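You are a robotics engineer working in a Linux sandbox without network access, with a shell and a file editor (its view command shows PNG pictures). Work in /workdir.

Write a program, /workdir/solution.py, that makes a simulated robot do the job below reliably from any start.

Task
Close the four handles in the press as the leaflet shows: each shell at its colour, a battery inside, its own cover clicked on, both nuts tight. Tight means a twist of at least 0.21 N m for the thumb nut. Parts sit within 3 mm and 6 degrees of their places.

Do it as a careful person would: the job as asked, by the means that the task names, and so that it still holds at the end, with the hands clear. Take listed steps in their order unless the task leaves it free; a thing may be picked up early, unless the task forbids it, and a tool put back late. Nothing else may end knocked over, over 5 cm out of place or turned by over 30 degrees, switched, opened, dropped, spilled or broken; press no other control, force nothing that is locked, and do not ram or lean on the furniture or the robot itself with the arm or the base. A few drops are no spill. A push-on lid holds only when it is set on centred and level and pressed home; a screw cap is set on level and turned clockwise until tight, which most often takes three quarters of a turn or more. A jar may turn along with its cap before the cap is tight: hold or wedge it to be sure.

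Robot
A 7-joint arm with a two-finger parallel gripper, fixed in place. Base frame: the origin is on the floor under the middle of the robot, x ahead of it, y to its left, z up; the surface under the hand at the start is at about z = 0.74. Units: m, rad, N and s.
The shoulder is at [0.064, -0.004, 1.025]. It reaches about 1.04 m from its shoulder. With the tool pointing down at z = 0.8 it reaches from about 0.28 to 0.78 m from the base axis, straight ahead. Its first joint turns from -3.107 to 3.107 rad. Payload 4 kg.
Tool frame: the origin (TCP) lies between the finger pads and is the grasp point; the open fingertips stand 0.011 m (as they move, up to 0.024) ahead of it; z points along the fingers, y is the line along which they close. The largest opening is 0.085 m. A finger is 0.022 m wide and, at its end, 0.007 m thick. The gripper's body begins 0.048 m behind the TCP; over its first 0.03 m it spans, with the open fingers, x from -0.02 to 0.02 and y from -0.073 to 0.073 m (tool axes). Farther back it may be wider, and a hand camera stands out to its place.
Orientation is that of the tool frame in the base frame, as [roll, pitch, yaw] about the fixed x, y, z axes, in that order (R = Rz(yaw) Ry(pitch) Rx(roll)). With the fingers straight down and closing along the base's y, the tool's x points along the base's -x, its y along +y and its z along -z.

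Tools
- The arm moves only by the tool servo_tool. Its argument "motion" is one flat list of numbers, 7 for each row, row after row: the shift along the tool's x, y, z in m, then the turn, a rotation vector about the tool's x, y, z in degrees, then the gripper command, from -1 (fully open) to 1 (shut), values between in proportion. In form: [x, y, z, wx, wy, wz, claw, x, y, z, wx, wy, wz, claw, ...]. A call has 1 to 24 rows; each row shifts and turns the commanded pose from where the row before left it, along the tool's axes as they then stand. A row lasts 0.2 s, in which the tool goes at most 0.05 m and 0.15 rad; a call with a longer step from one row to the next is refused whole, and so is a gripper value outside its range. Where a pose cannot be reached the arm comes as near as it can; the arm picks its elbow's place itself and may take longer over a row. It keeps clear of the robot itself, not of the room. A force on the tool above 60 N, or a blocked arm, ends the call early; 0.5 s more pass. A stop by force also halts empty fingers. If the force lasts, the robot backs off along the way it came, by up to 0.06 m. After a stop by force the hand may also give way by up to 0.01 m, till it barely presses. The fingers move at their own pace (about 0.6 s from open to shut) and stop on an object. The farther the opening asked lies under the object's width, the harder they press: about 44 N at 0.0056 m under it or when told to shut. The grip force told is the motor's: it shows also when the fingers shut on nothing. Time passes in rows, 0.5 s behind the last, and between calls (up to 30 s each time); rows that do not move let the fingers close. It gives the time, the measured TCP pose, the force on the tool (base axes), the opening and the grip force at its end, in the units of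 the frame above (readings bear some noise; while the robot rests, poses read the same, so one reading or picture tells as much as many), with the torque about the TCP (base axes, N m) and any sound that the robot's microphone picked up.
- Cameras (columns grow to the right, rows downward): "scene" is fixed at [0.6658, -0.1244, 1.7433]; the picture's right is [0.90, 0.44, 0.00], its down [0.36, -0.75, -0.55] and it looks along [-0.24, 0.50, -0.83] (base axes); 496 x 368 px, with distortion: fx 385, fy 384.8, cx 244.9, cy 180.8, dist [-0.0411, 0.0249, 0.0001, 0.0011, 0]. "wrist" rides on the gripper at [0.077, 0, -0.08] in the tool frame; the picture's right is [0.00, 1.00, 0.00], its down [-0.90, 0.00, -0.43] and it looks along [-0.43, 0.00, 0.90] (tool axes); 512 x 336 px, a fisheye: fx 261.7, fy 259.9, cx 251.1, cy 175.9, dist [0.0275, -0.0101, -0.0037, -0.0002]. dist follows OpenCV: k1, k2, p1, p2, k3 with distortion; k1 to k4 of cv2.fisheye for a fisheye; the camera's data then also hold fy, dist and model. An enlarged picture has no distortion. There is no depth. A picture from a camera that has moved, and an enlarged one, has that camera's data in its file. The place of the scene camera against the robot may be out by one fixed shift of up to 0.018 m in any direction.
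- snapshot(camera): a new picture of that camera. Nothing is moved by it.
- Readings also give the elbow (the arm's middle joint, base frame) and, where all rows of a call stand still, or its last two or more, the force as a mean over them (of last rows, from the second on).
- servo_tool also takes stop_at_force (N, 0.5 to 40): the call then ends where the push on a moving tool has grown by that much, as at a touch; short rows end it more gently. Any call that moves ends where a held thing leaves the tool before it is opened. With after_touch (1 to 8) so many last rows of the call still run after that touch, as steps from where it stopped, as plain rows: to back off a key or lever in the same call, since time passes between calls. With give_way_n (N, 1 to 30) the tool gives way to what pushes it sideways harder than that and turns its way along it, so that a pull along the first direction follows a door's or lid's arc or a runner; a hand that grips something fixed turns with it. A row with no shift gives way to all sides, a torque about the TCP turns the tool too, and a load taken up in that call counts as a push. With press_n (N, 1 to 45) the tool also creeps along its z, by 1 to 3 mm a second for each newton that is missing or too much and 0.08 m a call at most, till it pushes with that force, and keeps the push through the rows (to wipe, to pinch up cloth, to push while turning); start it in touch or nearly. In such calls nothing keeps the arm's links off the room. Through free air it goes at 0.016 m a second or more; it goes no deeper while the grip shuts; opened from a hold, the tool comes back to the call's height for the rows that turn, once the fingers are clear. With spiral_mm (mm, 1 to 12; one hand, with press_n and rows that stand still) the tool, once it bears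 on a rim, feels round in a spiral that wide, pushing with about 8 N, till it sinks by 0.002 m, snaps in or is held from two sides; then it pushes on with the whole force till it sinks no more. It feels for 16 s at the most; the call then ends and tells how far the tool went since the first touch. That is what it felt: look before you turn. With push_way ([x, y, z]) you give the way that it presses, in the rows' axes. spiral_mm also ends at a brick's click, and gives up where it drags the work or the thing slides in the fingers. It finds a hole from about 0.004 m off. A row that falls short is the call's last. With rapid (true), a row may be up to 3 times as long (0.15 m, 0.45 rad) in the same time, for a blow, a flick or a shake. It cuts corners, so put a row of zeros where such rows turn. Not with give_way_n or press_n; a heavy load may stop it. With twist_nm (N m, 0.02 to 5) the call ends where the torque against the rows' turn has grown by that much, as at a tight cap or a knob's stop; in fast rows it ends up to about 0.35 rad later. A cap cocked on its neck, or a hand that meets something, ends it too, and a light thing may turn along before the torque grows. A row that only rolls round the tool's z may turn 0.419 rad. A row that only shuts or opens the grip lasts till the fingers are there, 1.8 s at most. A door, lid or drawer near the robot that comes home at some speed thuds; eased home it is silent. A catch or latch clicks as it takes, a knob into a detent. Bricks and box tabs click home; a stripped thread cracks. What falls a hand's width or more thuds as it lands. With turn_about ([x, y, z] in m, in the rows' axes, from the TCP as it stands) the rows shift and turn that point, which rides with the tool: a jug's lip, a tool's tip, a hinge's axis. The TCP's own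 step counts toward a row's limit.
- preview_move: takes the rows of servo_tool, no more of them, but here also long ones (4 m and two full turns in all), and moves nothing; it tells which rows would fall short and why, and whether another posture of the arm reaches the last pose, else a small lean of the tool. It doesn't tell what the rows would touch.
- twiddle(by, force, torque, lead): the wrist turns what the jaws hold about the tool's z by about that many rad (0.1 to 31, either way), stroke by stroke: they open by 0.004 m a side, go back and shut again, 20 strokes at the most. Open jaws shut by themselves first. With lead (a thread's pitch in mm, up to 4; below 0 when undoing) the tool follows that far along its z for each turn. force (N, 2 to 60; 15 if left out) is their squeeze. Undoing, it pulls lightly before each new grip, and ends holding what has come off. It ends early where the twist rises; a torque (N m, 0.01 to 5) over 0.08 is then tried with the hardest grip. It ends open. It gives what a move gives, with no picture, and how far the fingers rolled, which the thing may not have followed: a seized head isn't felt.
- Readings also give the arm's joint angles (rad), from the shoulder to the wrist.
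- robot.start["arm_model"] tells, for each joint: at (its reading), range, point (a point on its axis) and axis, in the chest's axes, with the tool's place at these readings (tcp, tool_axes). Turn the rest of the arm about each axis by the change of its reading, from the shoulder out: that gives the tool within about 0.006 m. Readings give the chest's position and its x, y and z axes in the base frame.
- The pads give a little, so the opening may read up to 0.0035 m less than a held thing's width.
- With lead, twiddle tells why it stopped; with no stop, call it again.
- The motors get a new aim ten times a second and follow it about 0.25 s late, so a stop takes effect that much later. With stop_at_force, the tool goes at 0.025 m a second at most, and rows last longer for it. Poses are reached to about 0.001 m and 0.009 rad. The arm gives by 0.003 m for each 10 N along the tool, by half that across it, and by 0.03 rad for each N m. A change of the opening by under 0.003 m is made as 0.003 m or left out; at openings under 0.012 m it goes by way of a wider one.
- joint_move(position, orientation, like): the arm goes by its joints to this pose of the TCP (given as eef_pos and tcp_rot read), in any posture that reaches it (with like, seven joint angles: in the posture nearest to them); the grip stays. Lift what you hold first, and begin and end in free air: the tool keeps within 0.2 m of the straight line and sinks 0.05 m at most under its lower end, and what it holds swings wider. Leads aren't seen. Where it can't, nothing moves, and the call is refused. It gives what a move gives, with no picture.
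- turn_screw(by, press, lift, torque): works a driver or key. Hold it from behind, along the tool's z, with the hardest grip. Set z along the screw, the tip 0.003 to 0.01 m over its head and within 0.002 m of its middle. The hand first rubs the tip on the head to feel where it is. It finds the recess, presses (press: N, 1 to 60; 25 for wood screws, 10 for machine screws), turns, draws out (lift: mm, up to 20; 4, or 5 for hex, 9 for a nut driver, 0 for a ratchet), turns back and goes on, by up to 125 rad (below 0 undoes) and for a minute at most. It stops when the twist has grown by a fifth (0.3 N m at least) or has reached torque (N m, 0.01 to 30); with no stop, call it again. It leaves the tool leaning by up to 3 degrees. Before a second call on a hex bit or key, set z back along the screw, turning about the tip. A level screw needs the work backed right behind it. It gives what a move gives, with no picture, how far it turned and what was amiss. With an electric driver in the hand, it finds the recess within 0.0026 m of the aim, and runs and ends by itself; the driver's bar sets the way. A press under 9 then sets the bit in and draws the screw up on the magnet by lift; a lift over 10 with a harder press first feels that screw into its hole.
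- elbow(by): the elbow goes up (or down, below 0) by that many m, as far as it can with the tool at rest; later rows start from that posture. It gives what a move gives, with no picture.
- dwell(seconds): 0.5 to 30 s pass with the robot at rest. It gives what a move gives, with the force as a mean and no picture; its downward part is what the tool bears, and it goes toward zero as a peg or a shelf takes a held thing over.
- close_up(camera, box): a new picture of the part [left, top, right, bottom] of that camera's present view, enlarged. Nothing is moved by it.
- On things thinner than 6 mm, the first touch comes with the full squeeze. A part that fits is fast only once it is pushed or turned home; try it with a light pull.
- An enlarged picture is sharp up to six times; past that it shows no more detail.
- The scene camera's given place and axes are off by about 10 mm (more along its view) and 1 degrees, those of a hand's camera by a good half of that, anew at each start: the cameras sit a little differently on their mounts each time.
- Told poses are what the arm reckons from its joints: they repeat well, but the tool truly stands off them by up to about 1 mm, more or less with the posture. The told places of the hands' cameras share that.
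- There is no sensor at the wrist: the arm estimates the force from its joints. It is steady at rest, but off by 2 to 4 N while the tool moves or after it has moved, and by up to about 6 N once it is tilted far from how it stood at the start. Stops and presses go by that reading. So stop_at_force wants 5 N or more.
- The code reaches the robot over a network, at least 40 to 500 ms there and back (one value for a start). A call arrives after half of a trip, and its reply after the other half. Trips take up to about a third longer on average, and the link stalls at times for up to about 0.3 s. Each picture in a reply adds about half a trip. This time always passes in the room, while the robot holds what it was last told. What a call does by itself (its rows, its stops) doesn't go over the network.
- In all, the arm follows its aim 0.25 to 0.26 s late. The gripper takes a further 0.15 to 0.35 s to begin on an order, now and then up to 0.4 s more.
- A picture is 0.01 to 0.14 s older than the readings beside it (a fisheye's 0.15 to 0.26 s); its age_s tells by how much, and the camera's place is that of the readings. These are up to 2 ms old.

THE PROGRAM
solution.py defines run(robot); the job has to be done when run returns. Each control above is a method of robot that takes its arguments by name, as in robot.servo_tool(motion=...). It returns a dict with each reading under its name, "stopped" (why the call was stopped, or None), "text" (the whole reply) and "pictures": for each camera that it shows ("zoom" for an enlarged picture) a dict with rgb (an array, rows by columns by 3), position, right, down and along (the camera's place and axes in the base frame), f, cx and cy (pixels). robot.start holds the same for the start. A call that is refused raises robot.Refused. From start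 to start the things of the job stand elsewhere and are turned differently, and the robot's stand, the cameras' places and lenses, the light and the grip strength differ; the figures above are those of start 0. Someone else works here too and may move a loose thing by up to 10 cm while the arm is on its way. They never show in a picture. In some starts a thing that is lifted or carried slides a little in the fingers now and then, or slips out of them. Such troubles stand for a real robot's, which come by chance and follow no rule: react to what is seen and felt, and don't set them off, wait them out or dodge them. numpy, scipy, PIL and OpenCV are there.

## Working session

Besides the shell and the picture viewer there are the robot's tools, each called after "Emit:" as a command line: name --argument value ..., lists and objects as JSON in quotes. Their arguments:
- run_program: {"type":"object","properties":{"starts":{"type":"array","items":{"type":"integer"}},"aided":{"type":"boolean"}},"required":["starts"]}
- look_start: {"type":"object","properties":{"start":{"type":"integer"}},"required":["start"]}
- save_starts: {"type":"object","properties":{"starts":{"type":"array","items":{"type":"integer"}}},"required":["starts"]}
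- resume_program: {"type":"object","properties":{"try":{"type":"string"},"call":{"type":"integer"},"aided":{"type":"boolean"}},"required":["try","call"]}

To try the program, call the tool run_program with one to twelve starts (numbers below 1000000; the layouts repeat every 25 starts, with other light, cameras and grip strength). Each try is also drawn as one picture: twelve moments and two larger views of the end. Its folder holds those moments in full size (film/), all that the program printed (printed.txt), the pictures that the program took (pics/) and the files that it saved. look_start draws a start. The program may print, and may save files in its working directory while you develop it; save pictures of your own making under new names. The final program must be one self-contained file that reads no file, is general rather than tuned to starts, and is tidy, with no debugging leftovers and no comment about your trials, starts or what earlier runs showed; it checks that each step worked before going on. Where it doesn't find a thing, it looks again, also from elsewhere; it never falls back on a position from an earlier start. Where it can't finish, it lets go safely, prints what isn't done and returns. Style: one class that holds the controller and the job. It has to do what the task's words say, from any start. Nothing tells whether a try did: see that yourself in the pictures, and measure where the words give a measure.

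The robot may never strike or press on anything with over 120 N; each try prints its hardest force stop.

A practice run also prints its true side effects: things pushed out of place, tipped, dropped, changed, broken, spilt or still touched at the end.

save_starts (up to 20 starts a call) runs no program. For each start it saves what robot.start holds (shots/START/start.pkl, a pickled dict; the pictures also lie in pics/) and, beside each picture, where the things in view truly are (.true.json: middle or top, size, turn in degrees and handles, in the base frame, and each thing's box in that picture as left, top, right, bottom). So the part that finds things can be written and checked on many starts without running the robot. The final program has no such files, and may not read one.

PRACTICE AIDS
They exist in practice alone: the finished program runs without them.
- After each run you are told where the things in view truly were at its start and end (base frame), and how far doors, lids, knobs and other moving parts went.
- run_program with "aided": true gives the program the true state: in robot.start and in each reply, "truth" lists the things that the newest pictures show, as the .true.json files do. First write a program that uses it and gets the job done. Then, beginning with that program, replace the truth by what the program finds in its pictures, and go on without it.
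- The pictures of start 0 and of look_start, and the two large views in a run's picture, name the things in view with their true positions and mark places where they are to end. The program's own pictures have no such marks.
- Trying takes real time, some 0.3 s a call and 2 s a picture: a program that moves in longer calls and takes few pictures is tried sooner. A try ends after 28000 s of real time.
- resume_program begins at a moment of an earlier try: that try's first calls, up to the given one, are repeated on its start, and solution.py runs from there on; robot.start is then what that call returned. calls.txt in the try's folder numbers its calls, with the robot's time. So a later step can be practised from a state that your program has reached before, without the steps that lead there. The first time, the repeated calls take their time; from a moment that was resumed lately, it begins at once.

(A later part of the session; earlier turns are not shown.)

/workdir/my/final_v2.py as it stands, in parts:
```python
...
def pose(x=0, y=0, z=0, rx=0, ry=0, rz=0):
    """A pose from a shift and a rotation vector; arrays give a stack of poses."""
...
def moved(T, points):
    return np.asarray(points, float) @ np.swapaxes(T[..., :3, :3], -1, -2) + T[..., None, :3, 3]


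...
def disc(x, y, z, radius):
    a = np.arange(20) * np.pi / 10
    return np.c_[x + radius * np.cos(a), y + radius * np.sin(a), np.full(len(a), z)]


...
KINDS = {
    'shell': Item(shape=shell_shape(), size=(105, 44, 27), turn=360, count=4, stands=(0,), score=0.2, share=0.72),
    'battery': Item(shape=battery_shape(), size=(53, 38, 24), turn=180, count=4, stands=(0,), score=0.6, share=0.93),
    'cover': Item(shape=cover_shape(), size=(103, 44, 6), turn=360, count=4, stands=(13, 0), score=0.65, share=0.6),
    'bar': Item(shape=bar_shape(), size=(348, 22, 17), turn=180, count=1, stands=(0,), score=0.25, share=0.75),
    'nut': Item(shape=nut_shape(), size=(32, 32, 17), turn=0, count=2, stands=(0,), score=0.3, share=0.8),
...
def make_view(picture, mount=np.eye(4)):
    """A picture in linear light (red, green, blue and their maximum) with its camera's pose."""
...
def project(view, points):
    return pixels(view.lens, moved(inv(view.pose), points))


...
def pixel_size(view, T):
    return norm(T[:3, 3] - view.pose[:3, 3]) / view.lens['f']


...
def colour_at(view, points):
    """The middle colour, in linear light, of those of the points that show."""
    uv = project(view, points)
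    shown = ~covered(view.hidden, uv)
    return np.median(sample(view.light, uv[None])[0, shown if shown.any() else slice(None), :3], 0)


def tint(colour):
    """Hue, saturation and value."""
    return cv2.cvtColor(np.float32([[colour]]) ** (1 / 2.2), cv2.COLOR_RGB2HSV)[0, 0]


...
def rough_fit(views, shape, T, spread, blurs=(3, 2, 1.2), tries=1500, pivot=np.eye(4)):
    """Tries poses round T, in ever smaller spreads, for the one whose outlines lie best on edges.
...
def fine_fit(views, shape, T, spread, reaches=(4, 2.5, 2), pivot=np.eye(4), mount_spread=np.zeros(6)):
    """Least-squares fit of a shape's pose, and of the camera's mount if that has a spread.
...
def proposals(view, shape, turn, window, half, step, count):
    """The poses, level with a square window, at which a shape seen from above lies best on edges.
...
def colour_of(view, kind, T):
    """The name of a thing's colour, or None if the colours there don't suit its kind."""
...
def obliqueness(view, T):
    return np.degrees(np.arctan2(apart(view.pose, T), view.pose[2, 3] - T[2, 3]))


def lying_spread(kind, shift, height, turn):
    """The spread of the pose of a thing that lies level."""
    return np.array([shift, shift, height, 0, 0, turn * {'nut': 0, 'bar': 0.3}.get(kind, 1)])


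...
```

View /workdir/runs/039_start24/film.png

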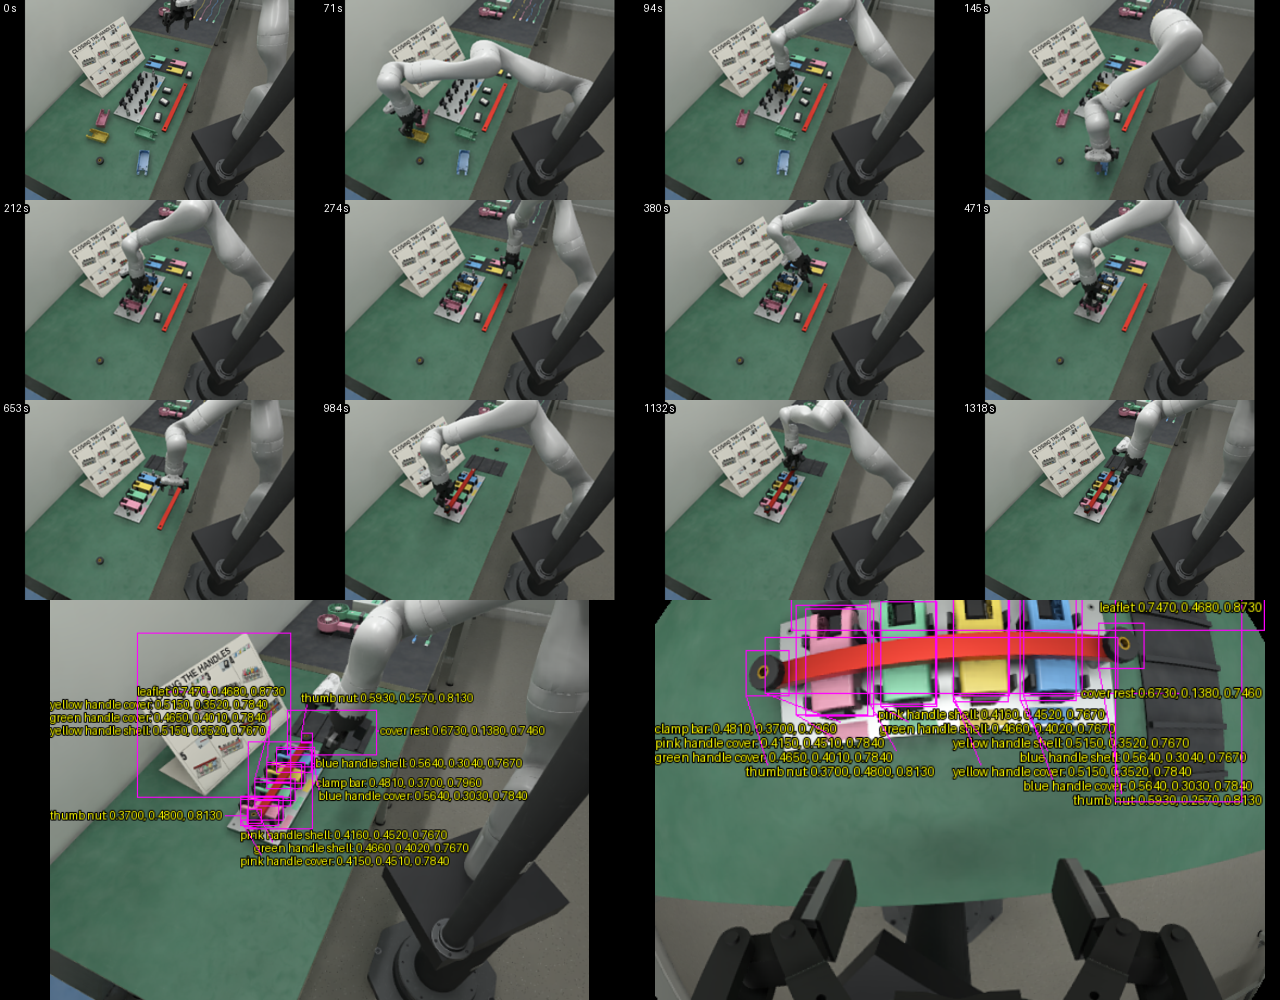

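```bash
cd /workdir && for s in 24 200 201 202 203 204 205 206 207 208 209 210; do echo "== $s hunts: $(my/seq 039_start$s | tr -d '\n' | grep -o 'sPsPsPsZsZsZ' | wc -l)"; my/seq 039_start$s; done; head -5 runs/039_start24/calls.txt; ls runs/039_start24
```

```text
== 24 hunts: 5
JsPsPsPsPsPsPsPsPsPsssssZssssZssEsPssssssZssssZsPssssssZssssZsEsPsssssZssssZsPsssssZssssZsssssssZsPs
PsPsssssZssssZsEsPssssssssPsPsPsZsZsZsssssssssssssPsPsPsZsZsZsssssssssssssPsPsPsZsZsZsPsssssZssssZsP
sssssZssssZsssssssZsPsssssZssssZsssssssPsssssZssssZssssssPsssssZssssZsssssssPssssssZssssZssssssPssss
sssssPsPsPsPsPsPssssssssZsssssssEsPsssssssZsssssZsPssssssssPsPsPsZsZsZsPsssssZsssssTsssZssTsssZssTss
sZsPssssZssssssPsssssssPsPsPsZsZsZsPsssssZsssssTsssZssTsssZssTsssZsZssTsssZsZssTsssZs
== 200 hunts: 0
JsPsPsPsPsPsPsPsPsssssZssssZsPssssZsssssssPsssssZssssZsPssssZssssssPsssssZssssZsPssssZssssssPsssssZs
sssZsPsssssZssssZsPsssssZssssZsssssssZsPsssssZssssZsPsssssZssssZsPsssssZssssZsssssssPsssssZssssZssss
sssPsssssZssssZssssssPssssssZssssZsssssssPsssssssZssssZsPssssZssssssPsssssZsssssTsssZssTsssZssTsssZs
PssssZssssssPsssssZsssssTsssZssTsssZssTsssZsZssTsssZsZssTsssZs
== 201 hunts: 0
JsPsPsPsPsPsPsPsPsPsPsPsPsssssZssssZsEsPsssssZssssZsPsssssZssssZsEsPssssssZssssZsEsPsssssZssssZsssss
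ssZsPsssssZssssZsEsPsssssZssssZsssssssZsEsPsssssZssssZsssssssZsPsssssZssssZssssssPsssssZssssZsssssss
PsssssZssssZssssssPsssssZssssZssssssPsPsPsssssssZssssZsPsssssZsssssTsssZssTsssZssTsssZsPssssZssssssP
sssssZsssssTsssZssTsssZssTsssZsZssTsssZsZssTsssZs
== 202 hunts: 0
JsPJsPsPsPsPsPsPsPsPsPsPsPsPsssssZssssZsEsPsssssZssssZsEsPsssssZssssZssEsPssssssZssssZsEsPsssssZssss
ZsssssssZsPsssssZssssZsssssssZsEsPsssssZssssZsssssssZsPsssssZssssZsPsssssZssssZssssssPsssssZssssZsss
sssPsssssZssssZssssssPssssssZssssZsssssssPssssssssZsssssZsPsssssZsssssTsssZssTsssZssTsssZsPsssssZsss
ssTsssZssTsssZssTsssZsZssTsssZsZssTsssZs
== 203 hunts: 2
JsPsPsPsPsPsPsPsPsPsPsPsPsPsPsPsPsPsPsPsPsPsPsPsPsssssZssssZsPsssssZssssZssEsPsssssssPsPsPsZsZsZsPss
ssssZssssZsEsPssssssZssssZsEsPsssssZssssZsssssssZsPsssssZssssZsEsPsssssZssssZsEsPsssssZssssZsPsssssZ
ssssZssssssPssssssZssssZsssssssPsssssZssssZssssssPsssssZssssZsssssssPsssssssZssssZsPssssZssssssPssss
sZsssssTsssZssTsssZssTsssZsPsPsPsPsPsPsPsPsPsPsPsPsPsPsPsPsPsPsPsPsPsPsPsPsPsPsPsPsPsPsPsPsPsPsPsPsP
sZsZsZsPssssZssssssPsssssZsssssTsssZssTsssZssTsssZsZssTsssZsZssTsssZs
== 204 hunts: 2
JsPsPsPsPsPsPsPsPsPsPsPsssssZssssZsPsssssZZssssssPsPsPsZsZsZsPsssssZssssZssEsPsssssssPsPsPsZsZsZsEsP
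ssssssZssssZsPssssZsssssssEsPsssssZssssZsPsssssZssssZsPsssssZssssZsEsPsssssZssssZsPsssssZssssZssssss
sZsPsssssZssssZsssssssPsssssZssssZsssssssPsssssZssssZssssssPsssssZssssZssssssEsPsssssssZsssssZsPssss
sZsssssTsssZssTsssZssTsssZsPssssZssssssPsssssZsssssTsssZssTsssZssTsssZsZssTsssZsZssTsssZs
== 205 hunts: 1
JsPsPsPsPsPsPsPsPsPsssssZssssZsEsPsssssZssssZsPssssssZssssZsPsssssZssssZsPsssssPsPsPsZsZsZsPsssssZss
ssZsPsssssZssssZsPssssssZssssZsPsssssZssssZsPsssssZssssZssssssPsssssZssssZssssssPsssssZssssZsssssssP
ssssssZssssZssssssEsPssssssssZsssssZsPsssssZsssssTsssZssTsssZssTsssZsPsssssZsssssTsssZssTsssZssTsssZ
sZssTsssZsZssTsssZs
== 206 hunts: 0
JsPsPsPsPsPsPsPsPsPsssssZssssZsEsPsssssZssssZsPsssssZssssZsPssssssZssssZsPsssssZssssZsEsPsssssZssssZ
sEsPsssssZssssZsPsssssZssssZsssssssZsPsssssZssssZsssssssPsssssZssssZsssssssPsssssZssssZsssssssPsssss
sZssssZsssssssEsPsssssssZsssssZsPssssZssssssPsssssZsssssTsssZssTsssZssTsssZsPssssZssssssPsssssZsssss
TsssZssTsssZssTsssZsZssTsssZsZssTsssZs
== 207 hunts: 0
JsPsPsPsPsPsPsPsPsssssZssssZsPssssssZssssZssEsPssssssZssssZsEsPssssZsssssssPsssssZssssZsPsssssZssssZ
sssssssZsPsssssZssssZsPsssssZssssZsPsssssZssssZsPsssssZssssZssssssPsssssZssssZssssssPsssssZssssZssss
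ssPssssssZssssZssssssEsPsssssssZssssZsPsssssZsssssTsssZssTsssZssTsssZsPsssssZsssssTsssZssTsssZssTsss
ZsZssTsssZsZssTsssZs
== 208 hunts: 0
JsPsPsPsPsPsPsPsPsssssZssssZsPssssssZssssZsPsssssZssssZsPsssssZssssssPsssssZssssZsPsssssZssssZsPssss
sZssssZsPsssssZssssZsEsPsssssZssssZsPsssssZssssZsssssssPsssssZssssZssssssPsssssZssssZsssssssPsssssZs
sssZsssssssEsPsssssssZssssZsPsssssZsssssTsssZssTsssZssTsssZsPssssZssssssPsssssZsssssTsssZssTsssZssTs
ssZsZssTsssZsZssTsssZs
== 209 hunts: 0
JsPsPsPsPsPsPsPsPsssssZssssZsPssssssZssssZssEsPssssssZssssZsEsPssssZsssssssPsssssZssssZsPsssssZssssZ
sssssssZsPsssssZssssZsPsssssZssssZsPsssssZssssZsPsssssZssssZssssssPsssssZssssZsssssssPsssssZssssZsss
ssssPsssssZssssZssssssEsPsssssssZssssZsPsssssZsssssTsssZssTsssZssTsssZsPssssZssssssPsssssZsssssTsssZ
ssTsssZssTsssZsZssTsssZsZssTsssZs
== 210 hunts: 0
JsPsPsPsPsPsPsPsPsPsPsPsEsPsssssZssssZsPsssssZssssZsEsPssssssZssssZsPssssZsssssssPsssssZssssZsPsssss
ZssssZsPsssssZssssZsPsssssZssssZsssssssZsPssssssZssssZsPsssssZssssZssssssPsssssZssssZssssssPssssssZs
sssZssssssPsssssZssssZssssssEsPssssssssZsssssZsPsssssZsssssTsssZssTsssZssTsssZsPssssZssssssPsssssZss
sssTsssZssTsssZssTsssZsZssTsssZsZssTsssZs
1 8.5 s joint_move
2 9.3 s servo_tool
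3 9.3 s snapshot
4 12.6 s servo_tool
5 12.6 s snapshot
calls.txt
film
film.png
pics
printed.txt
solution.py
```

```bash
cd /workdir && cat my/sheet.py; ls runs/039_start203/pics | head -80 | tr '\n' ' '; echo; ls runs/039_start24/pics | grep png | tr '\n' ' '; cat src/e_finding.py
```

```text
import sys,glob,cv2,numpy as np,os
run=sys.argv[1]; a,b=int(sys.argv[2]),int(sys.argv[3]); cols=int(sys.argv[4]) if len(sys.argv)>4 else 5
fs=[f for f in sorted(glob.glob(f'/workdir/runs/{run}/pics/*.png')) if a<=int(os.path.basename(f)[:3])<=b]
W,H=1500//cols,1000//cols
ims=[]
for f in fs:
    im=cv2.imread(f); s=min(W/im.shape[1],H/im.shape[0]); im=cv2.resize(im,None,fx=s,fy=s,interpolation=cv2.INTER_AREA)
    c=np.zeros((H,W,3),np.uint8); c[:im.shape[0],:im.shape[1]]=im[:H,:W]; cv2.putText(c,os.path.basename(f)[:5],(3,14),0,0.5,(0,255,255),1); ims.append(c)
while len(ims)%cols: ims.append(np.zeros((H,W,3),np.uint8))
cv2.imwrite('/workdir/my/tmp.png',np.vstack([np.hstack(ims[i:i+cols]) for i in range(0,len(ims),cols)]))
000_scene.json 000_scene.png 000_wrist.json 000_wrist.png 004_wrist.json 004_wrist.png 006_wrist.json 006_wrist.png 009_wrist.json 009_wrist.png 011_wrist.json 011_wrist.png 014_wrist.json 014_wrist.png 016_wrist.json 016_wrist.png 019_wrist.json 019_wrist.png 022_wrist.json 022_wrist.png 025_wrist.json 025_wrist.png 028_wrist.json 028_wrist.png 031_wrist.json 031_wrist.png 034_wrist.json 034_wrist.png 037_wrist.json 037_wrist.png 040_wrist.json 040_wrist.png 043_wrist.json 043_wrist.png 046_wrist.json 046_wrist.png 049_wrist.json 049_wrist.png 052_wrist.json 052_wrist.png 055_wrist.json 055_wrist.png 058_wrist.json 058_wrist.png 061_wrist.json 061_wrist.png 063_wrist.json 063_wrist.png 066_wrist.json 066_wrist.png 069_wrist.json 069_wrist.png 076_zoom.json 076_zoom.png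 082_zoom.json 082_zoom.png 084_wrist.json 084_wrist.png 091_zoom.json 091_zoom.png 097_zoom.json 097_zoom.png 102_wrist.json 102_wrist.png 111_wrist.json 111_wrist.png 114_wrist.json 114_wrist.png 116_wrist.json 116_wrist.png 118_zoom.json 118_zoom.png 120_zoom.json 120_zoom.png 123_zoom.json 123_zoom.png 126_wrist.json 126_wrist.png 134_zoom.json 134_zoom.png 
000_scene.png 000_wrist.png 004_wrist.png 006_wrist.png 009_wrist.png 011_wrist.png 014_wrist.png 016_wrist.png 019_wrist.png 022_wrist.png 025_wrist.png 034_zoom.png 040_zoom.png 046_wrist.png 055_zoom.png 061_zoom.png 064_wrist.png 073_zoom.png 079_zoom.png 083_wrist.png 090_zoom.png 096_zoom.png 098_wrist.png 105_zoom.png 111_zoom.png 120_zoom.png 122_wrist.png 124_wrist.png 127_wrist.png 134_zoom.png 139_zoom.png 143_wrist.png 154_wrist.png 156_wrist.png 158_wrist.png 160_zoom.png 163_zoom.png 165_zoom.png 181_wrist.png 183_wrist.png 185_wrist.png 188_zoom.png 190_zoom.png 192_zoom.png 208_wrist.png 210_wrist.png 212_wrist.png 214_zoom.png 216_zoom.png 219_zoom.png 221_wrist.png 228_zoom.png 233_zoom.png 235_wrist.png 241_zoom.png 247_zoom.png 255_zoom.png 257_wrist.png 264_zoom.png 269_zoom.png 277_wrist.png 284_zoom.png 289_zoom.png 297_wrist.png 303_zoom.png 308_zoom.png 317_wrist.png 324_zoom.png 329_zoom.png 337_wrist.png 347_wrist.png 349_wrist.png 351_wrist.png 354_wrist.png 356_wrist.png 358_wrist.png 367_zoom.png 378_wrist.png 386_zoom.png 393_zoom.png 395_wrist.png 404_wrist.png 406_wrist.png 408_wrist.png 410_zoom.png 413_zoom.png 415_zoom.png 417_wrist.png 423_zoom.png 434_zoom.png 442_zoom.png 450_zoom.png 452_wrist.png 457_zoom.png 464_wrist.png 472_wrist.png 474_wrist.png 476_wrist.png 478_zoom.png 481_zoom.png 483_zoom.png 485_wrist.png 491_zoom.png 502_zoom.png 510_zoom.png 517_zoom.png 519_zoom.png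 527_zoom.png 529_zoom.png 536_zoom.png # ---------------------------------------------------------------- finding things

def level(T):
    return pose(*T[:3, 3], rz=heading(T))


def refit_press(view, T, spread):
    """The press's pose in one picture, from a guess that may be some way off."""
    T = rough_fit([view], PRESS, T, np.array([spread, spread, 1.5 * spread, 0, 0, spread / 4]), tries=400)
    return fine_fit([view], PRESS, T, [5, 5, 10, 1, 1, 2])


def find_press(view, window, half):
    """The press's pose if it shows in this window of a picture."""
    for _, T in proposals(view, [(PLATE, BRIGHT)], 180, window, half, 7, 5):
        fit = max((refit_press(view, T @ pose(rz=turn), 12) for turn in (0, 180)), key=lambda fit: fit.share)
        if fit.share > 0.82 and fit.shown > 0.3:
            return level(fit.pose)
    return None


def calibrate(views, press):
    """The wrist camera's true seat and the press's pose, from views of the press in several postures."""
    fits = [(view, refit_press(view, press, 16)) for view in views]
    fits = [(view, inv(view.pose) @ fit.pose) for view, fit in fits if fit.share > 0.7]
    if len(fits) < 4:
        return None

    def misfit(v):
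        truly = moved(press @ pose(*v[:3], rz=v[3]), PLATE)
        errors = [moved(view.told @ pose(*v[4:]) @ seen, PLATE) - truly for view, seen in fits]
        return np.r_[np.ravel(errors), v[4:] / 20]

    v = least_squares(misfit, np.zeros(10), loss='soft_l1').x
    views = [remounted(view, pose(*v[4:])) for view, _ in fits]
    fit = fine_fit(views, PRESS, press @ pose(*v[:3], rz=v[3]), [5, 5, 5, 0, 0, 2], mount_spread=[5, 5, 5, 1, 1, 1])
    return Item(press=fit.pose, mount=pose(*v[4:]) @ fit.mount) if fit.share > 0.75 else None


def find_leaflet(views, press):
    """The pose of the leaflet, which stands behind the press, or None if it isn't made out."""
    shape, guess = [(LEAFLET, BRIGHT)], press @ pose(170, 0, -PLATE_HEIGHT)
    views = [without(view, [moved(press, block(-75, 75, -179, 179, -PLATE_HEIGHT, 36))]) for view in views]
    T = rough_fit(views, shape, guess, np.array([70, 130, 0, 0, 0, 22]), blurs=(8, 4, 2), tries=2500)
    fit = fine_fit(views, shape, T, [10, 10, 0, 0, 0, 3])
    return fit.pose if fit.share > 0.5 else None


def hue_gap(a, b):
    return abs(wrap(a - b))


def patch(view, T, x0, x1, y0, y1, z):
    """Hue, saturation and value of a level rectangle on a thing."""
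    return tint(colour_at(view, moved(T, lattice(x0, x1, y0, y1, z, z, min(x1 - x0, y1 - y0) / 3))))


def is_mat(colour):
    """Whether a colour in linear light is as green as the table's mat, under warm or cold light."""
    red, green, blue = colour + 0.001
    return green > 1.5 * np.sqrt(red * blue)


def read_labels(views, press):
    """The colours of the four nests."""
    gaps = np.zeros((len(NEST_Y), len(HUES)))
    for view, (nest, y) in product(views, enumerate(NEST_Y)):
        hue, saturation, _ = patch(view, press, -70, -62, y - 22, y + 22, 0)
        gaps[nest] += saturation * hue_gap(hue, np.array(list(HUES.values())))
    return [list(HUES)[k] for k in linear_sum_assignment(gaps)[1]]


def colour_of(view, kind, T):
    """The name of a thing's colour, or None if the colours there don't suit its kind."""
    if kind in ('shell', 'cover'):
        hue, saturation, value = patch(view, T, -45, 15, -20, 20, KINDS[kind].size[2])
        name = min(HUES, key=lambda name: hue_gap(hue, HUES[name]))
        in_fork = colour_at(view, moved(T, lattice(28, 46, -6, 6, 0, 0, 4)))
        if kind == 'cover' and (value < 1.3 * tint(in_fork)[2] or is_mat(in_fork) == (T[2, 3] > TABLE_Z + 6)):
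            return None
        return name if saturation > 0.1 and hue_gap(hue, HUES[name]) < 40 else None
    if kind == 'battery':
        _, saturation, value = patch(view, T, -17, 17, -9, 9, 24)
        rim = [patch(view, T, -18, 18, y - 1, y + 1, 24)[2] for y in (-13.5, 13.5)]
        return 'black' if saturation < 0.25 and max(rim) < 0.9 * value and min(rim) < 0.75 * value else None
    if kind == 'bar':
        hue, saturation, value = patch(view, T, -140, 140, -7, 7, 17)
        saturation = min(saturation, max(patch(view, T, y - 8, y + 8, -4, 4, 17)[1] for y in NEST_Y[1:3]))
        ends = [s for s in SIDES if share_in_view(view, moved(T, disc(158 * s, 0, 17, 11))) == 1]
        holes = [patch(view, T, 158 * s - 2, 158 * s + 2, -2, 2, 17)[2] < 0.8 * value for s in ends]
        return 'red' if hue_gap(hue, 3) < 15 and saturation > 0.4 and holes and all(holes) else None
    ring, top = (tint(colour_at(view, moved(T, disc(0, 0, 17, radius)))) for radius in (5, 11))
    return 'black' if hue_gap(ring[0], 42) < 25 and ring[1] > 0.15 and top[1] < 0.3 and top[2] < 1.1 * ring[2] else None


def obliqueness(view, T):
    return np.degrees(np.arctan2(apart(view.pose, T), view.pose[2, 3] - T[2, 3]))


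def lying_spread(kind, shift, height, turn):
    """The spread of the pose of a thing that lies level."""
    return np.array([shift, shift, height, 0, 0, turn * {'nut': 0, 'bar': 0.3}.get(kind, 1)])


def follow(view, thing):
    """The fit of a thing that is looked for where it was last seen."""
    shape = KINDS[thing.kind].shape
    spread = lying_spread(thing.kind, 3, 0, 2) + [5 * (thing.kind == 'bar'), 0, 0, 0, 0, 0]
    T = rough_fit([view], shape, thing.pose, spread, blurs=(1.5, 1), tries=300)
    return fine_fit([view], shape, T, lying_spread(thing.kind, 3, 0.4, 2), reaches=(2.5, 2))


def loose_thing(kind, colour, T, blur=np.inf, tumbled=False):
    """What is known of a thing. One that has tumbled doesn't lie level on the table."""
    return Item(kind=kind, colour=colour, pose=T, blur=blur, tumbled=tumbled, state='loose')


def find_things(view, kind, window, half):
    """The things of one kind that lie in a square window of the table."""
    spec, found = KINDS[kind], []
    step = max(pixel_size(view, window), 2.5 if kind == 'bar' else 1.2)
    count, least_shown = 3 * spec.count + 3, {'bar': 0.4, 'battery': 0.85}.get(kind, 0.65)
    offers = [offer for height in spec.stands
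              for offer in proposals(view, spec.shape, spec.turn, raised(window, height), half, step, count)]
    for score, T in sorted(offers, key=lambda offer: -offer[0]):
        if score < spec.score or obliqueness(view, T) > 45 or any(apart(T, t.pose) < spec.size[0] / 3 for t in found):
            continue
        fits = []
        for turn in (0, 180) if spec.turn == 360 else (0,):
            spread = lying_spread(kind, 2, 0, 3) + [spec.size[0] / 5, 0, 0, 0, 0, 0]
            start = rough_fit([view], spec.shape, T @ pose(rz=turn), spread, blurs=(1.2, 0.8), tries=400)
            fits.append(fine_fit([view], spec.shape, start, lying_spread(kind, 3, 0.4, 3), reaches=(2.5, 2)))
        fit = max(fits, key=lambda fit: fit.share)
        colour = colour_of(view, kind, fit.pose)
        if colour and fit.share > spec.share and fit.shown > least_shown:
            found.append(loose_thing(kind, colour, fit.pose, pixel_size(view, fit.pose) / fit.shown ** 2))
            view = without(view, [body(kind, fit.pose)])
    return found
```

```bash
cd /workdir && python3 my/sheet.py 039_start24 143 221 5 && cp my/tmp.png my/tmp_a.png && python3 my/sheet.py 039_start203 0 69 5 && cp my/tmp.png my/tmp_b.png; ls runs/039_start203/pics | grep png | tail -62 | tr '\n' ' '
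```

```text
300_zoom.png 309_wrist.png 317_zoom.png 322_zoom.png 324_wrist.png 330_zoom.png 337_wrist.png 343_zoom.png 355_zoom.png 363_zoom.png 371_zoom.png 373_wrist.png 375_wrist.png 377_wrist.png 379_wrist.png 381_wrist.png 383_wrist.png 385_wrist.png 387_wrist.png 389_wrist.png 391_wrist.png 393_wrist.png 395_wrist.png 397_wrist.png 400_wrist.png 402_wrist.png 404_wrist.png 406_wrist.png 408_wrist.png 410_wrist.png 412_wrist.png 414_wrist.png 416_wrist.png 418_wrist.png 420_wrist.png 422_wrist.png 425_wrist.png 427_wrist.png 429_wrist.png 431_wrist.png 433_wrist.png 435_wrist.png 437_wrist.png 439_wrist.png 441_wrist.png 443_wrist.png 446_wrist.png 448_wrist.png 450_zoom.png 452_zoom.png 454_zoom.png 456_wrist.png 461_zoom.png 468_wrist.png 475_zoom.png 486_zoom.png 494_zoom.png 501_zoom.png 503_zoom.png 511_zoom.png 513_zoom.png 520_zoom.png 
```

View /workdir/my/tmp_a.png

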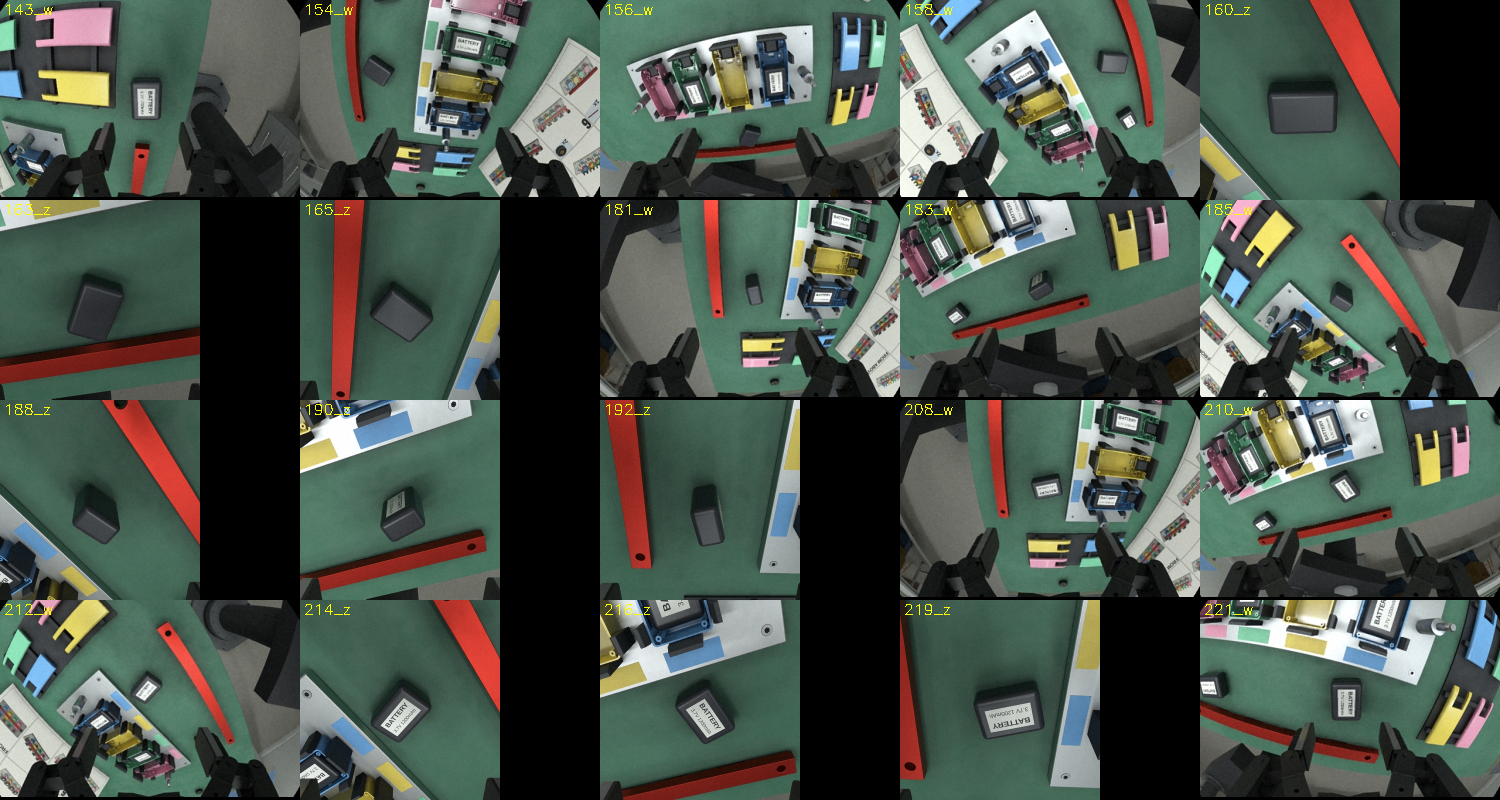

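View /workdir/my/tmp_b.png

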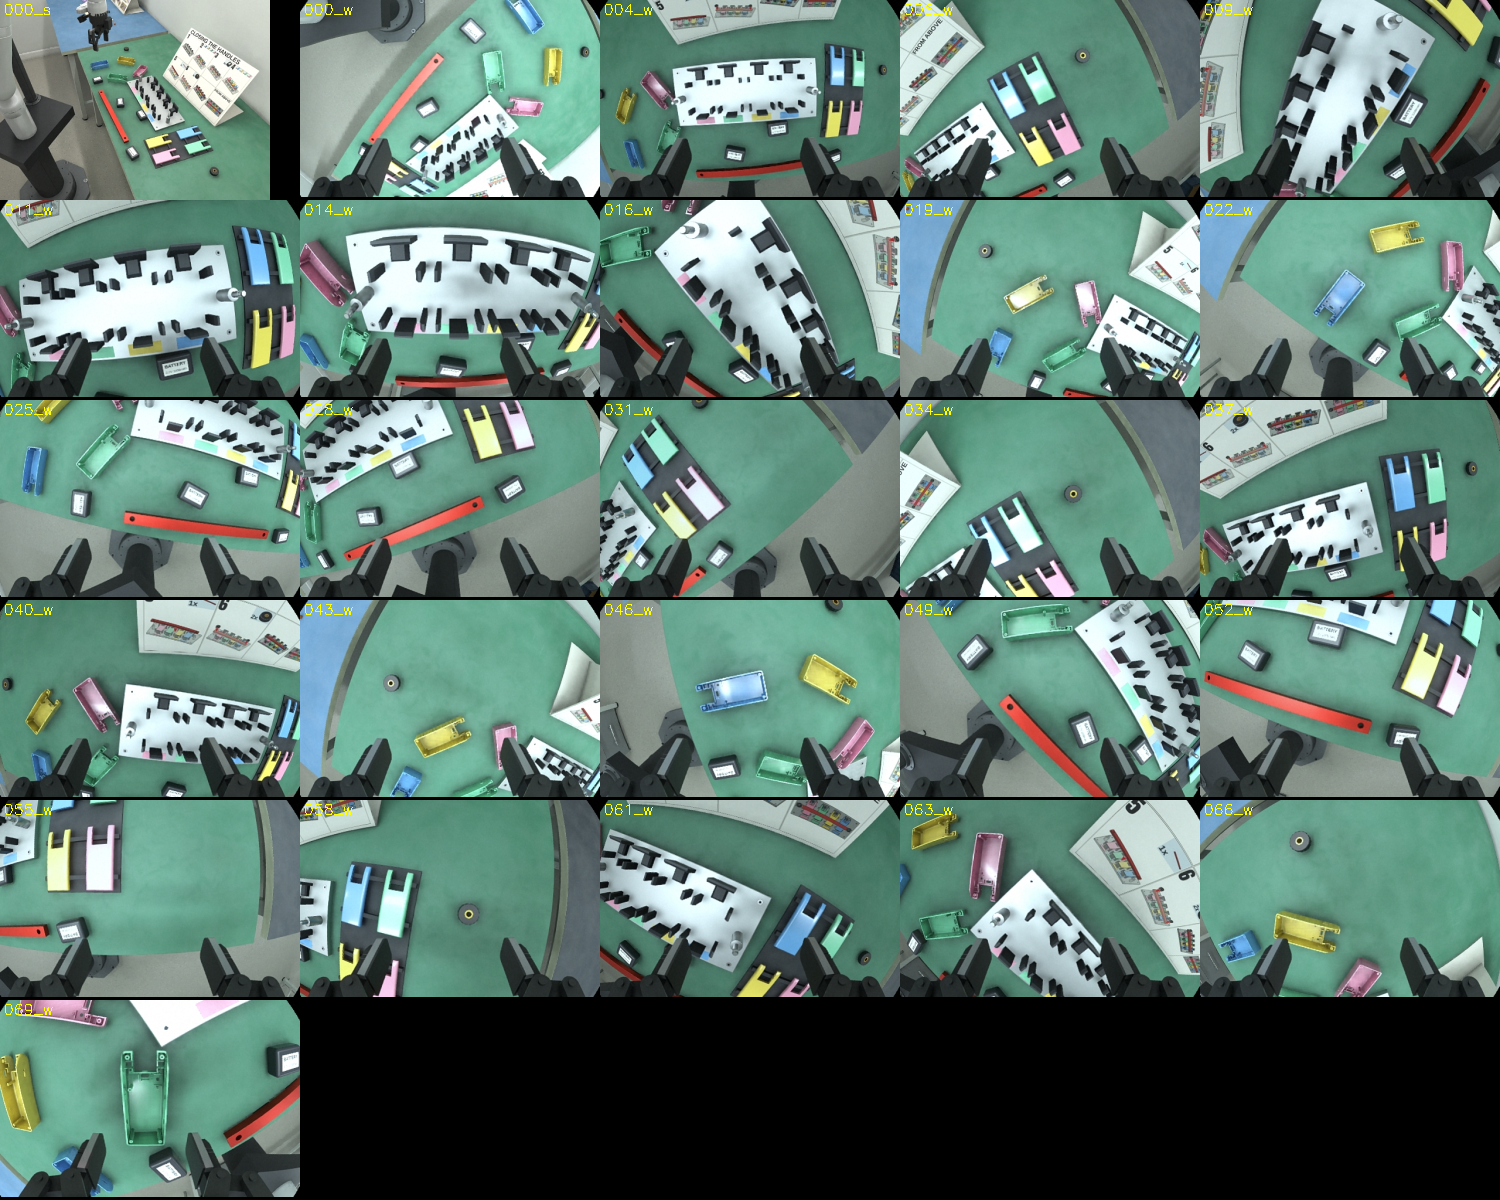

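```bash
cd /workdir && ls my; cat src/d_vision.py | sed -n 1,100p; cat runs/039_start203/pics/043_wrist.json
```

```text
D2.npy
ba0.py
build.sh
c1.pkl
c1.py
c2.py
cases.py
chk3.py
dev.py
dev_log.py
dev_survey.py
drop_test.py
ed.py
ev
ex1.pkl
ex2.pkl
ex3.pkl
ex4.pkl
exlib.py
final_v1.py
final_v2.py
h1.py
h2.py
h3.py
h4.py
lg
lib.py
lifts.py
m.png
m2.png
mont.py
o.txt
o1.py
o2.py
o2.txt
o3.py
o4.py
parts0.py
pfit.py
pq.pkl
pq1.pkl
pq2.pkl
press0.py
press1.py
press2.py
r1.py
r2.py
r3.py
r4.py
r5.py
r6.out
r6.py
r6_base.pkl
r6_new.pkl
r6_new2.pkl
r7.py
rs.py
scenes.png
seq
sheet.py
slips.py
sq.pkl
src_bak1
src_before_tidy
summ.py
t1.py
t2.py
t3.py
t4.py
t5.py
t6.py
t7.py
t8.py
t9.py
t_bar.py
t_bar2.py
t_cov.py
t_dr.py
t_flip.py
t_sh.py
tmp.png
tmp1.png
tmp_a.png
tmp_b.png
v1.py
v2.py
v3.py
v4.py
wrists.png
xs.py
# ---------------------------------------------------------------- pictures

def make_view(picture, mount=np.eye(4)):
    """A picture in linear light (red, green, blue and their maximum) with its camera's pose."""
    told = pose(*1000 * np.asarray(picture['position']))
    told[:3, :3] = Rotation.from_matrix(np.c_[picture['right'], picture['down'], picture['along']]).as_matrix()
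    light = (picture['rgb'].astype(np.float32) / 255) ** 2.2
    hidden = np.pad(np.zeros(np.subtract(light.shape[:2], 8), np.uint8), 4, constant_values=1)
    if picture.get('model') == 'fisheye':
        rows, columns = np.indices(hidden.shape)
        hidden[np.hypot(columns - picture['cx'], rows - picture['cy']) > 1.03 * picture['f']] = 1
    return Item(lens=picture, told=told, pose=told @ mount, light=np.dstack([light, light.max(2)]), hidden=hidden)


def remounted(view, mount):
    return Item(**{**vars(view), 'pose': view.told @ mount})


def pixels(lens, local):
    """Where points, given in a camera's frame, lie in its picture."""
    x, y, z = np.moveaxis(local, -1, 0)
    if lens.get('model') == 'fisheye':
        radius = np.hypot(x, y) + 1e-9
        angle = np.minimum(np.arctan2(radius, z), 1.5)
        scale = angle * np.polyval([*lens['dist'][::-1], 1], angle ** 2) / radius
        x, y = x * scale, y * scale
    else:
        z = np.maximum(z, np.hypot(x, y) / 5 + 1e-9)
        x, y = x / z, y / z
        if lens.get('model'):
            k1, k2, p1, p2, k3 = lens['dist']
            r2 = x * x + y * y
            gain = np.polyval([k3, k2, k1, 1], r2)
            x, y = x * gain + 2 * p1 * x * y + p2 * (r2 + 2 * x * x), y * gain + p1 * (r2 + 2 * y * y) + 2 * p2 * x * y
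    return np.stack([lens['f'] * x + lens['cx'], lens.get('fy', lens['f']) * y + lens['cy']], -1) - 0.5


def project(view, points):
    return pixels(view.lens, moved(inv(view.pose), points))


def sample(image, uv, how=cv2.INTER_LINEAR):
    """An image's values at a grid of pixel positions."""
    return cv2.remap(image, uv.astype(np.float32), None, how, borderMode=cv2.BORDER_REPLICATE)


def covered(mask, uv):
    return sample(mask, uv[None], cv2.INTER_NEAREST)[0] > 0


def pixel_size(view, T):
    return norm(T[:3, 3] - view.pose[:3, 3]) / view.lens['f']


def outline(view, points, T, step):
    """A closed chain of points round the outline of a convex part at pose T, in the part's frame."""
    if is_solid(points):
        local = moved(inv(view.pose) @ T, points)
        flat = local[:, :2] / np.maximum(local[:, 2:], 1)
        points = points[cv2.convexHull(flat.astype(np.float32), returnPoints=False)[:, 0]]
    ends = np.roll(points, -1, 0)
    counts = np.maximum(norm(ends - points, axis=1) / step, 1).astype(int)
    side = np.repeat(np.arange(len(points)), counts)
    along = (np.arange(len(side)) - (np.cumsum(counts) - counts)[side]) / counts[side]
    return points[side] + (ends - points)[side] * along[:, None]


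def fill(mask, uv):
    cv2.fillPoly(mask, [np.rint(16 * uv).astype(np.int32)], 1, shift=4)


def without(view, bodies):
    """The same view with all that lies in line with these convex bodies left out."""
    hidden = view.hidden.copy()
    for points in bodies:
        fill(hidden, project(view, outline(view, points, np.eye(4), 8)))
    return Item(**{**vars(view), 'hidden': hidden})


def share_in_view(view, points):
    return 1 - covered(view.hidden, project(view, points)).mean()


def colour_at(view, points):
    """The middle colour, in linear light, of those of the points that show."""
    uv = project(view, points)
    shown = ~covered(view.hidden, uv)
    return np.median(sample(view.light, uv[None])[0, shown if shown.any() else slice(None), :3], 0)


def tint(colour):
    """Hue, saturation and value."""
    return cv2.cvtColor(np.float32([[colour]]) ** (1 / 2.2), cv2.COLOR_RGB2HSV)[0, 0]


# ---------------------------------------------------------------- fitting shapes to pictures

def edge_points(view, shape, T, spacing=4):
    """Points on a shape's outlines that should show, with their normals in the picture."""
    solids, rows = view.hidden.copy(), []
{"position": [0.3, 0.7679, 1.0443], "right": [0.9544, -0.2982, -0.0021], "down": [-0.293, -0.939, 0.1805], "along": [-0.0558, -0.1717, -0.9836], "f": 261.7, "cx": 251.1, "cy": 175.9, "fy": 259.9, "dist": [0.0275, -0.0101, -0.0037, -0.0002], "model": "fisheye", "age_s": 0.235}
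```

```bash
cd /workdir && cat > my/t_nut.py <<'EOF'
import sys, json, glob, os, numpy as np, cv2
from multiprocessing import Pool
ns = {}
exec(open('/workdir/my/final_v2.py').read(), ns)
globals().update(ns)
def load(f):
    d = json.load(open(f[:-4] + '.json')); d['rgb'] = cv2.imread(f)[..., ::-1].copy(); return make_view(d)
def one(f):
    view = load(f); kind='nut'; spec = KINDS[kind]
    reach = (view.pose[2, 3] - 740) / -view.pose[2, 2]
    window = pose(*(view.pose[:2, 3] + reach * view.pose[:2, 2]), 740)
    step = max(pixel_size(view, window), 1.2); out=[]
    for score, T in proposals(view, spec.shape, spec.turn, window, min(0.9*reach,330), step, 9):
        if score < 0.15 or obliqueness(view, T) > 45: continue
        spread = lying_spread(kind, 2, 0, 3) + [spec.size[0] / 5, 0, 0, 0, 0, 0]
        start = rough_fit([view], spec.shape, T, spread, blurs=(1.2, 0.8), tries=400)
        fit = fine_fit([view], spec.shape, start, lying_spread(kind, 3, 0.4, 3), reaches=(2.5, 2))
        if fit.share < 0.6: continue
        ring, top = (colour_at(view, moved(fit.pose, disc(0, 0, 17, r))) for r in (5, 11))
        out.append((f, score, fit.share, fit.shown, fit.pose[:2,3], ring, top, colour_of(view, kind, fit.pose), project(view, moved(fit.pose,[0,0,17]))[0]))
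    return out
if __name__ == '__main__':
    run=sys.argv[1]; a,b=int(sys.argv[2]),int(sys.argv[3])
    fs=[f for f in sorted(glob.glob(f'/workdir/runs/{run}/pics/*wrist.png')) if a<=int(os.path.basename(f)[:3])<=b]
    np.set_printoptions(precision=2, suppress=True)
    with Pool(4) as p:
        for out in p.map(one, fs):
            for f,score,share,shown,xy,ring,top,c,uv in out:
                print(os.path.basename(f)[:3], f'sc={score:.2f} sh={share:.2f} shown={shown:.2f}', xy.round(), tint(ring), tint(top), c)
EOF
nproc; python3 my/t_nut.py 039_start203 0 69;  python3 my/t_nut.py 039_start203 372 470
```

```text
2
000 sc=0.59 sh=0.62 shown=1.00 [513. 486.] [188.34   0.13   0.54] [193.3    0.19   0.25] None
000 sc=0.59 sh=0.62 shown=1.00 [564. 435.] [193.26   0.15   0.44] [196.43   0.2    0.29] None
004 sc=0.54 sh=0.73 shown=1.00 [582. 610.] [198.01   0.25   0.64] [184.54   0.13   0.45] None
006 sc=0.66 sh=0.71 shown=1.00 [571. 427.] [199.39   0.17   0.38] [196.23   0.21   0.25] None
006 sc=0.54 sh=0.74 shown=1.00 [829. 449.] [207.07   0.4    0.57] [326.82   0.11   0.47] None
006 sc=0.54 sh=0.71 shown=1.00 [490. 129.] [3.9  0.68 0.68] [12.96  0.66  0.24] None
019 sc=0.67 sh=0.71 shown=1.00 [541. 462.] [197.01   0.17   0.43] [198.34   0.2    0.32] None
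019 sc=0.54 sh=0.87 shown=0.71 [250. 348.] [4.11 0.66 0.73] [14.62  0.62  0.23] None
025 sc=0.43 sh=0.71 shown=0.86 [351. 545.] [318.91   0.1    0.66] [161.92   0.33   0.47] None
031 sc=0.49 sh=0.73 shown=1.00 [484. 127.] [4.47 0.59 0.88] [42.18  0.15  0.39] None
037 sc=0.67 sh=0.73 shown=1.00 [469. 524.] [200.02   0.17   0.34] [196.1    0.21   0.25] None
040 sc=0.64 sh=0.73 shown=1.00 [637. 360.] [196.93   0.18   0.34] [199.05   0.19   0.3 ] None
040 sc=0.57 sh=0.66 shown=1.00 [440. 414.] [191.6    0.12   0.58] [200.44   0.19   0.26] None
040 sc=0.51 sh=0.82 shown=1.00 [295. 680.] [65.79  0.46  0.62] [90.15  0.48  0.43] None
061 sc=0.67 sh=0.80 shown=1.00 [469. 523.] [195.82   0.17   0.3 ] [198.17   0.2    0.17] None
063 sc=0.46 sh=0.74 shown=0.61 [613. 723.] [167.57   0.08   0.86] [197.07   0.14   0.19] None
066 sc=0.38 sh=0.63 shown=1.00 [289. 674.] [71.82  0.38  0.58] [69.48  0.4   0.5 ] None
373 sc=0.40 sh=0.64 shown=1.00 [421. 511.] [174.58   0.17   0.48] [174.9    0.17   0.5 ] None
383 sc=0.62 sh=0.73 shown=1.00 [503. 481.] [151.7    0.45   0.24] [149.73   0.51   0.21] None
383 sc=0.48 sh=0.64 shown=1.00 [452. 540.] [332.02   0.27   0.23] [331.68   0.36   0.2 ] None
400 sc=0.65 sh=0.61 shown=1.00 [611. 355.] [210.14   0.25   0.51] [212.93   0.6    0.25] None
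400 sc=0.54 sh=0.66 shown=1.00 [502. 480.] [150.95   0.49   0.21] [153.56   0.56   0.17] None
402 sc=0.49 sh=0.70 shown=0.61 [610. 722.] [165.72   0.07   0.83] [191.73   0.17   0.19] None
408 sc=0.62 sh=0.65 shown=1.00 [568. 401.] [56.98  0.51  0.27] [62.85  0.45  0.19] None
412 sc=0.58 sh=0.64 shown=1.00 [592. 621.] [200.04   0.3    0.79] [173.42   0.15   0.52] None
435 sc=0.57 sh=0.61 shown=1.00 [508. 396.] [186.71   0.11   0.77] [163.79   0.18   0.22] None
446 sc=0.43 sh=0.64 shown=1.00 [448. 576.] [187.55   0.1    1.  ] [158.45   0.35   0.48] None
```

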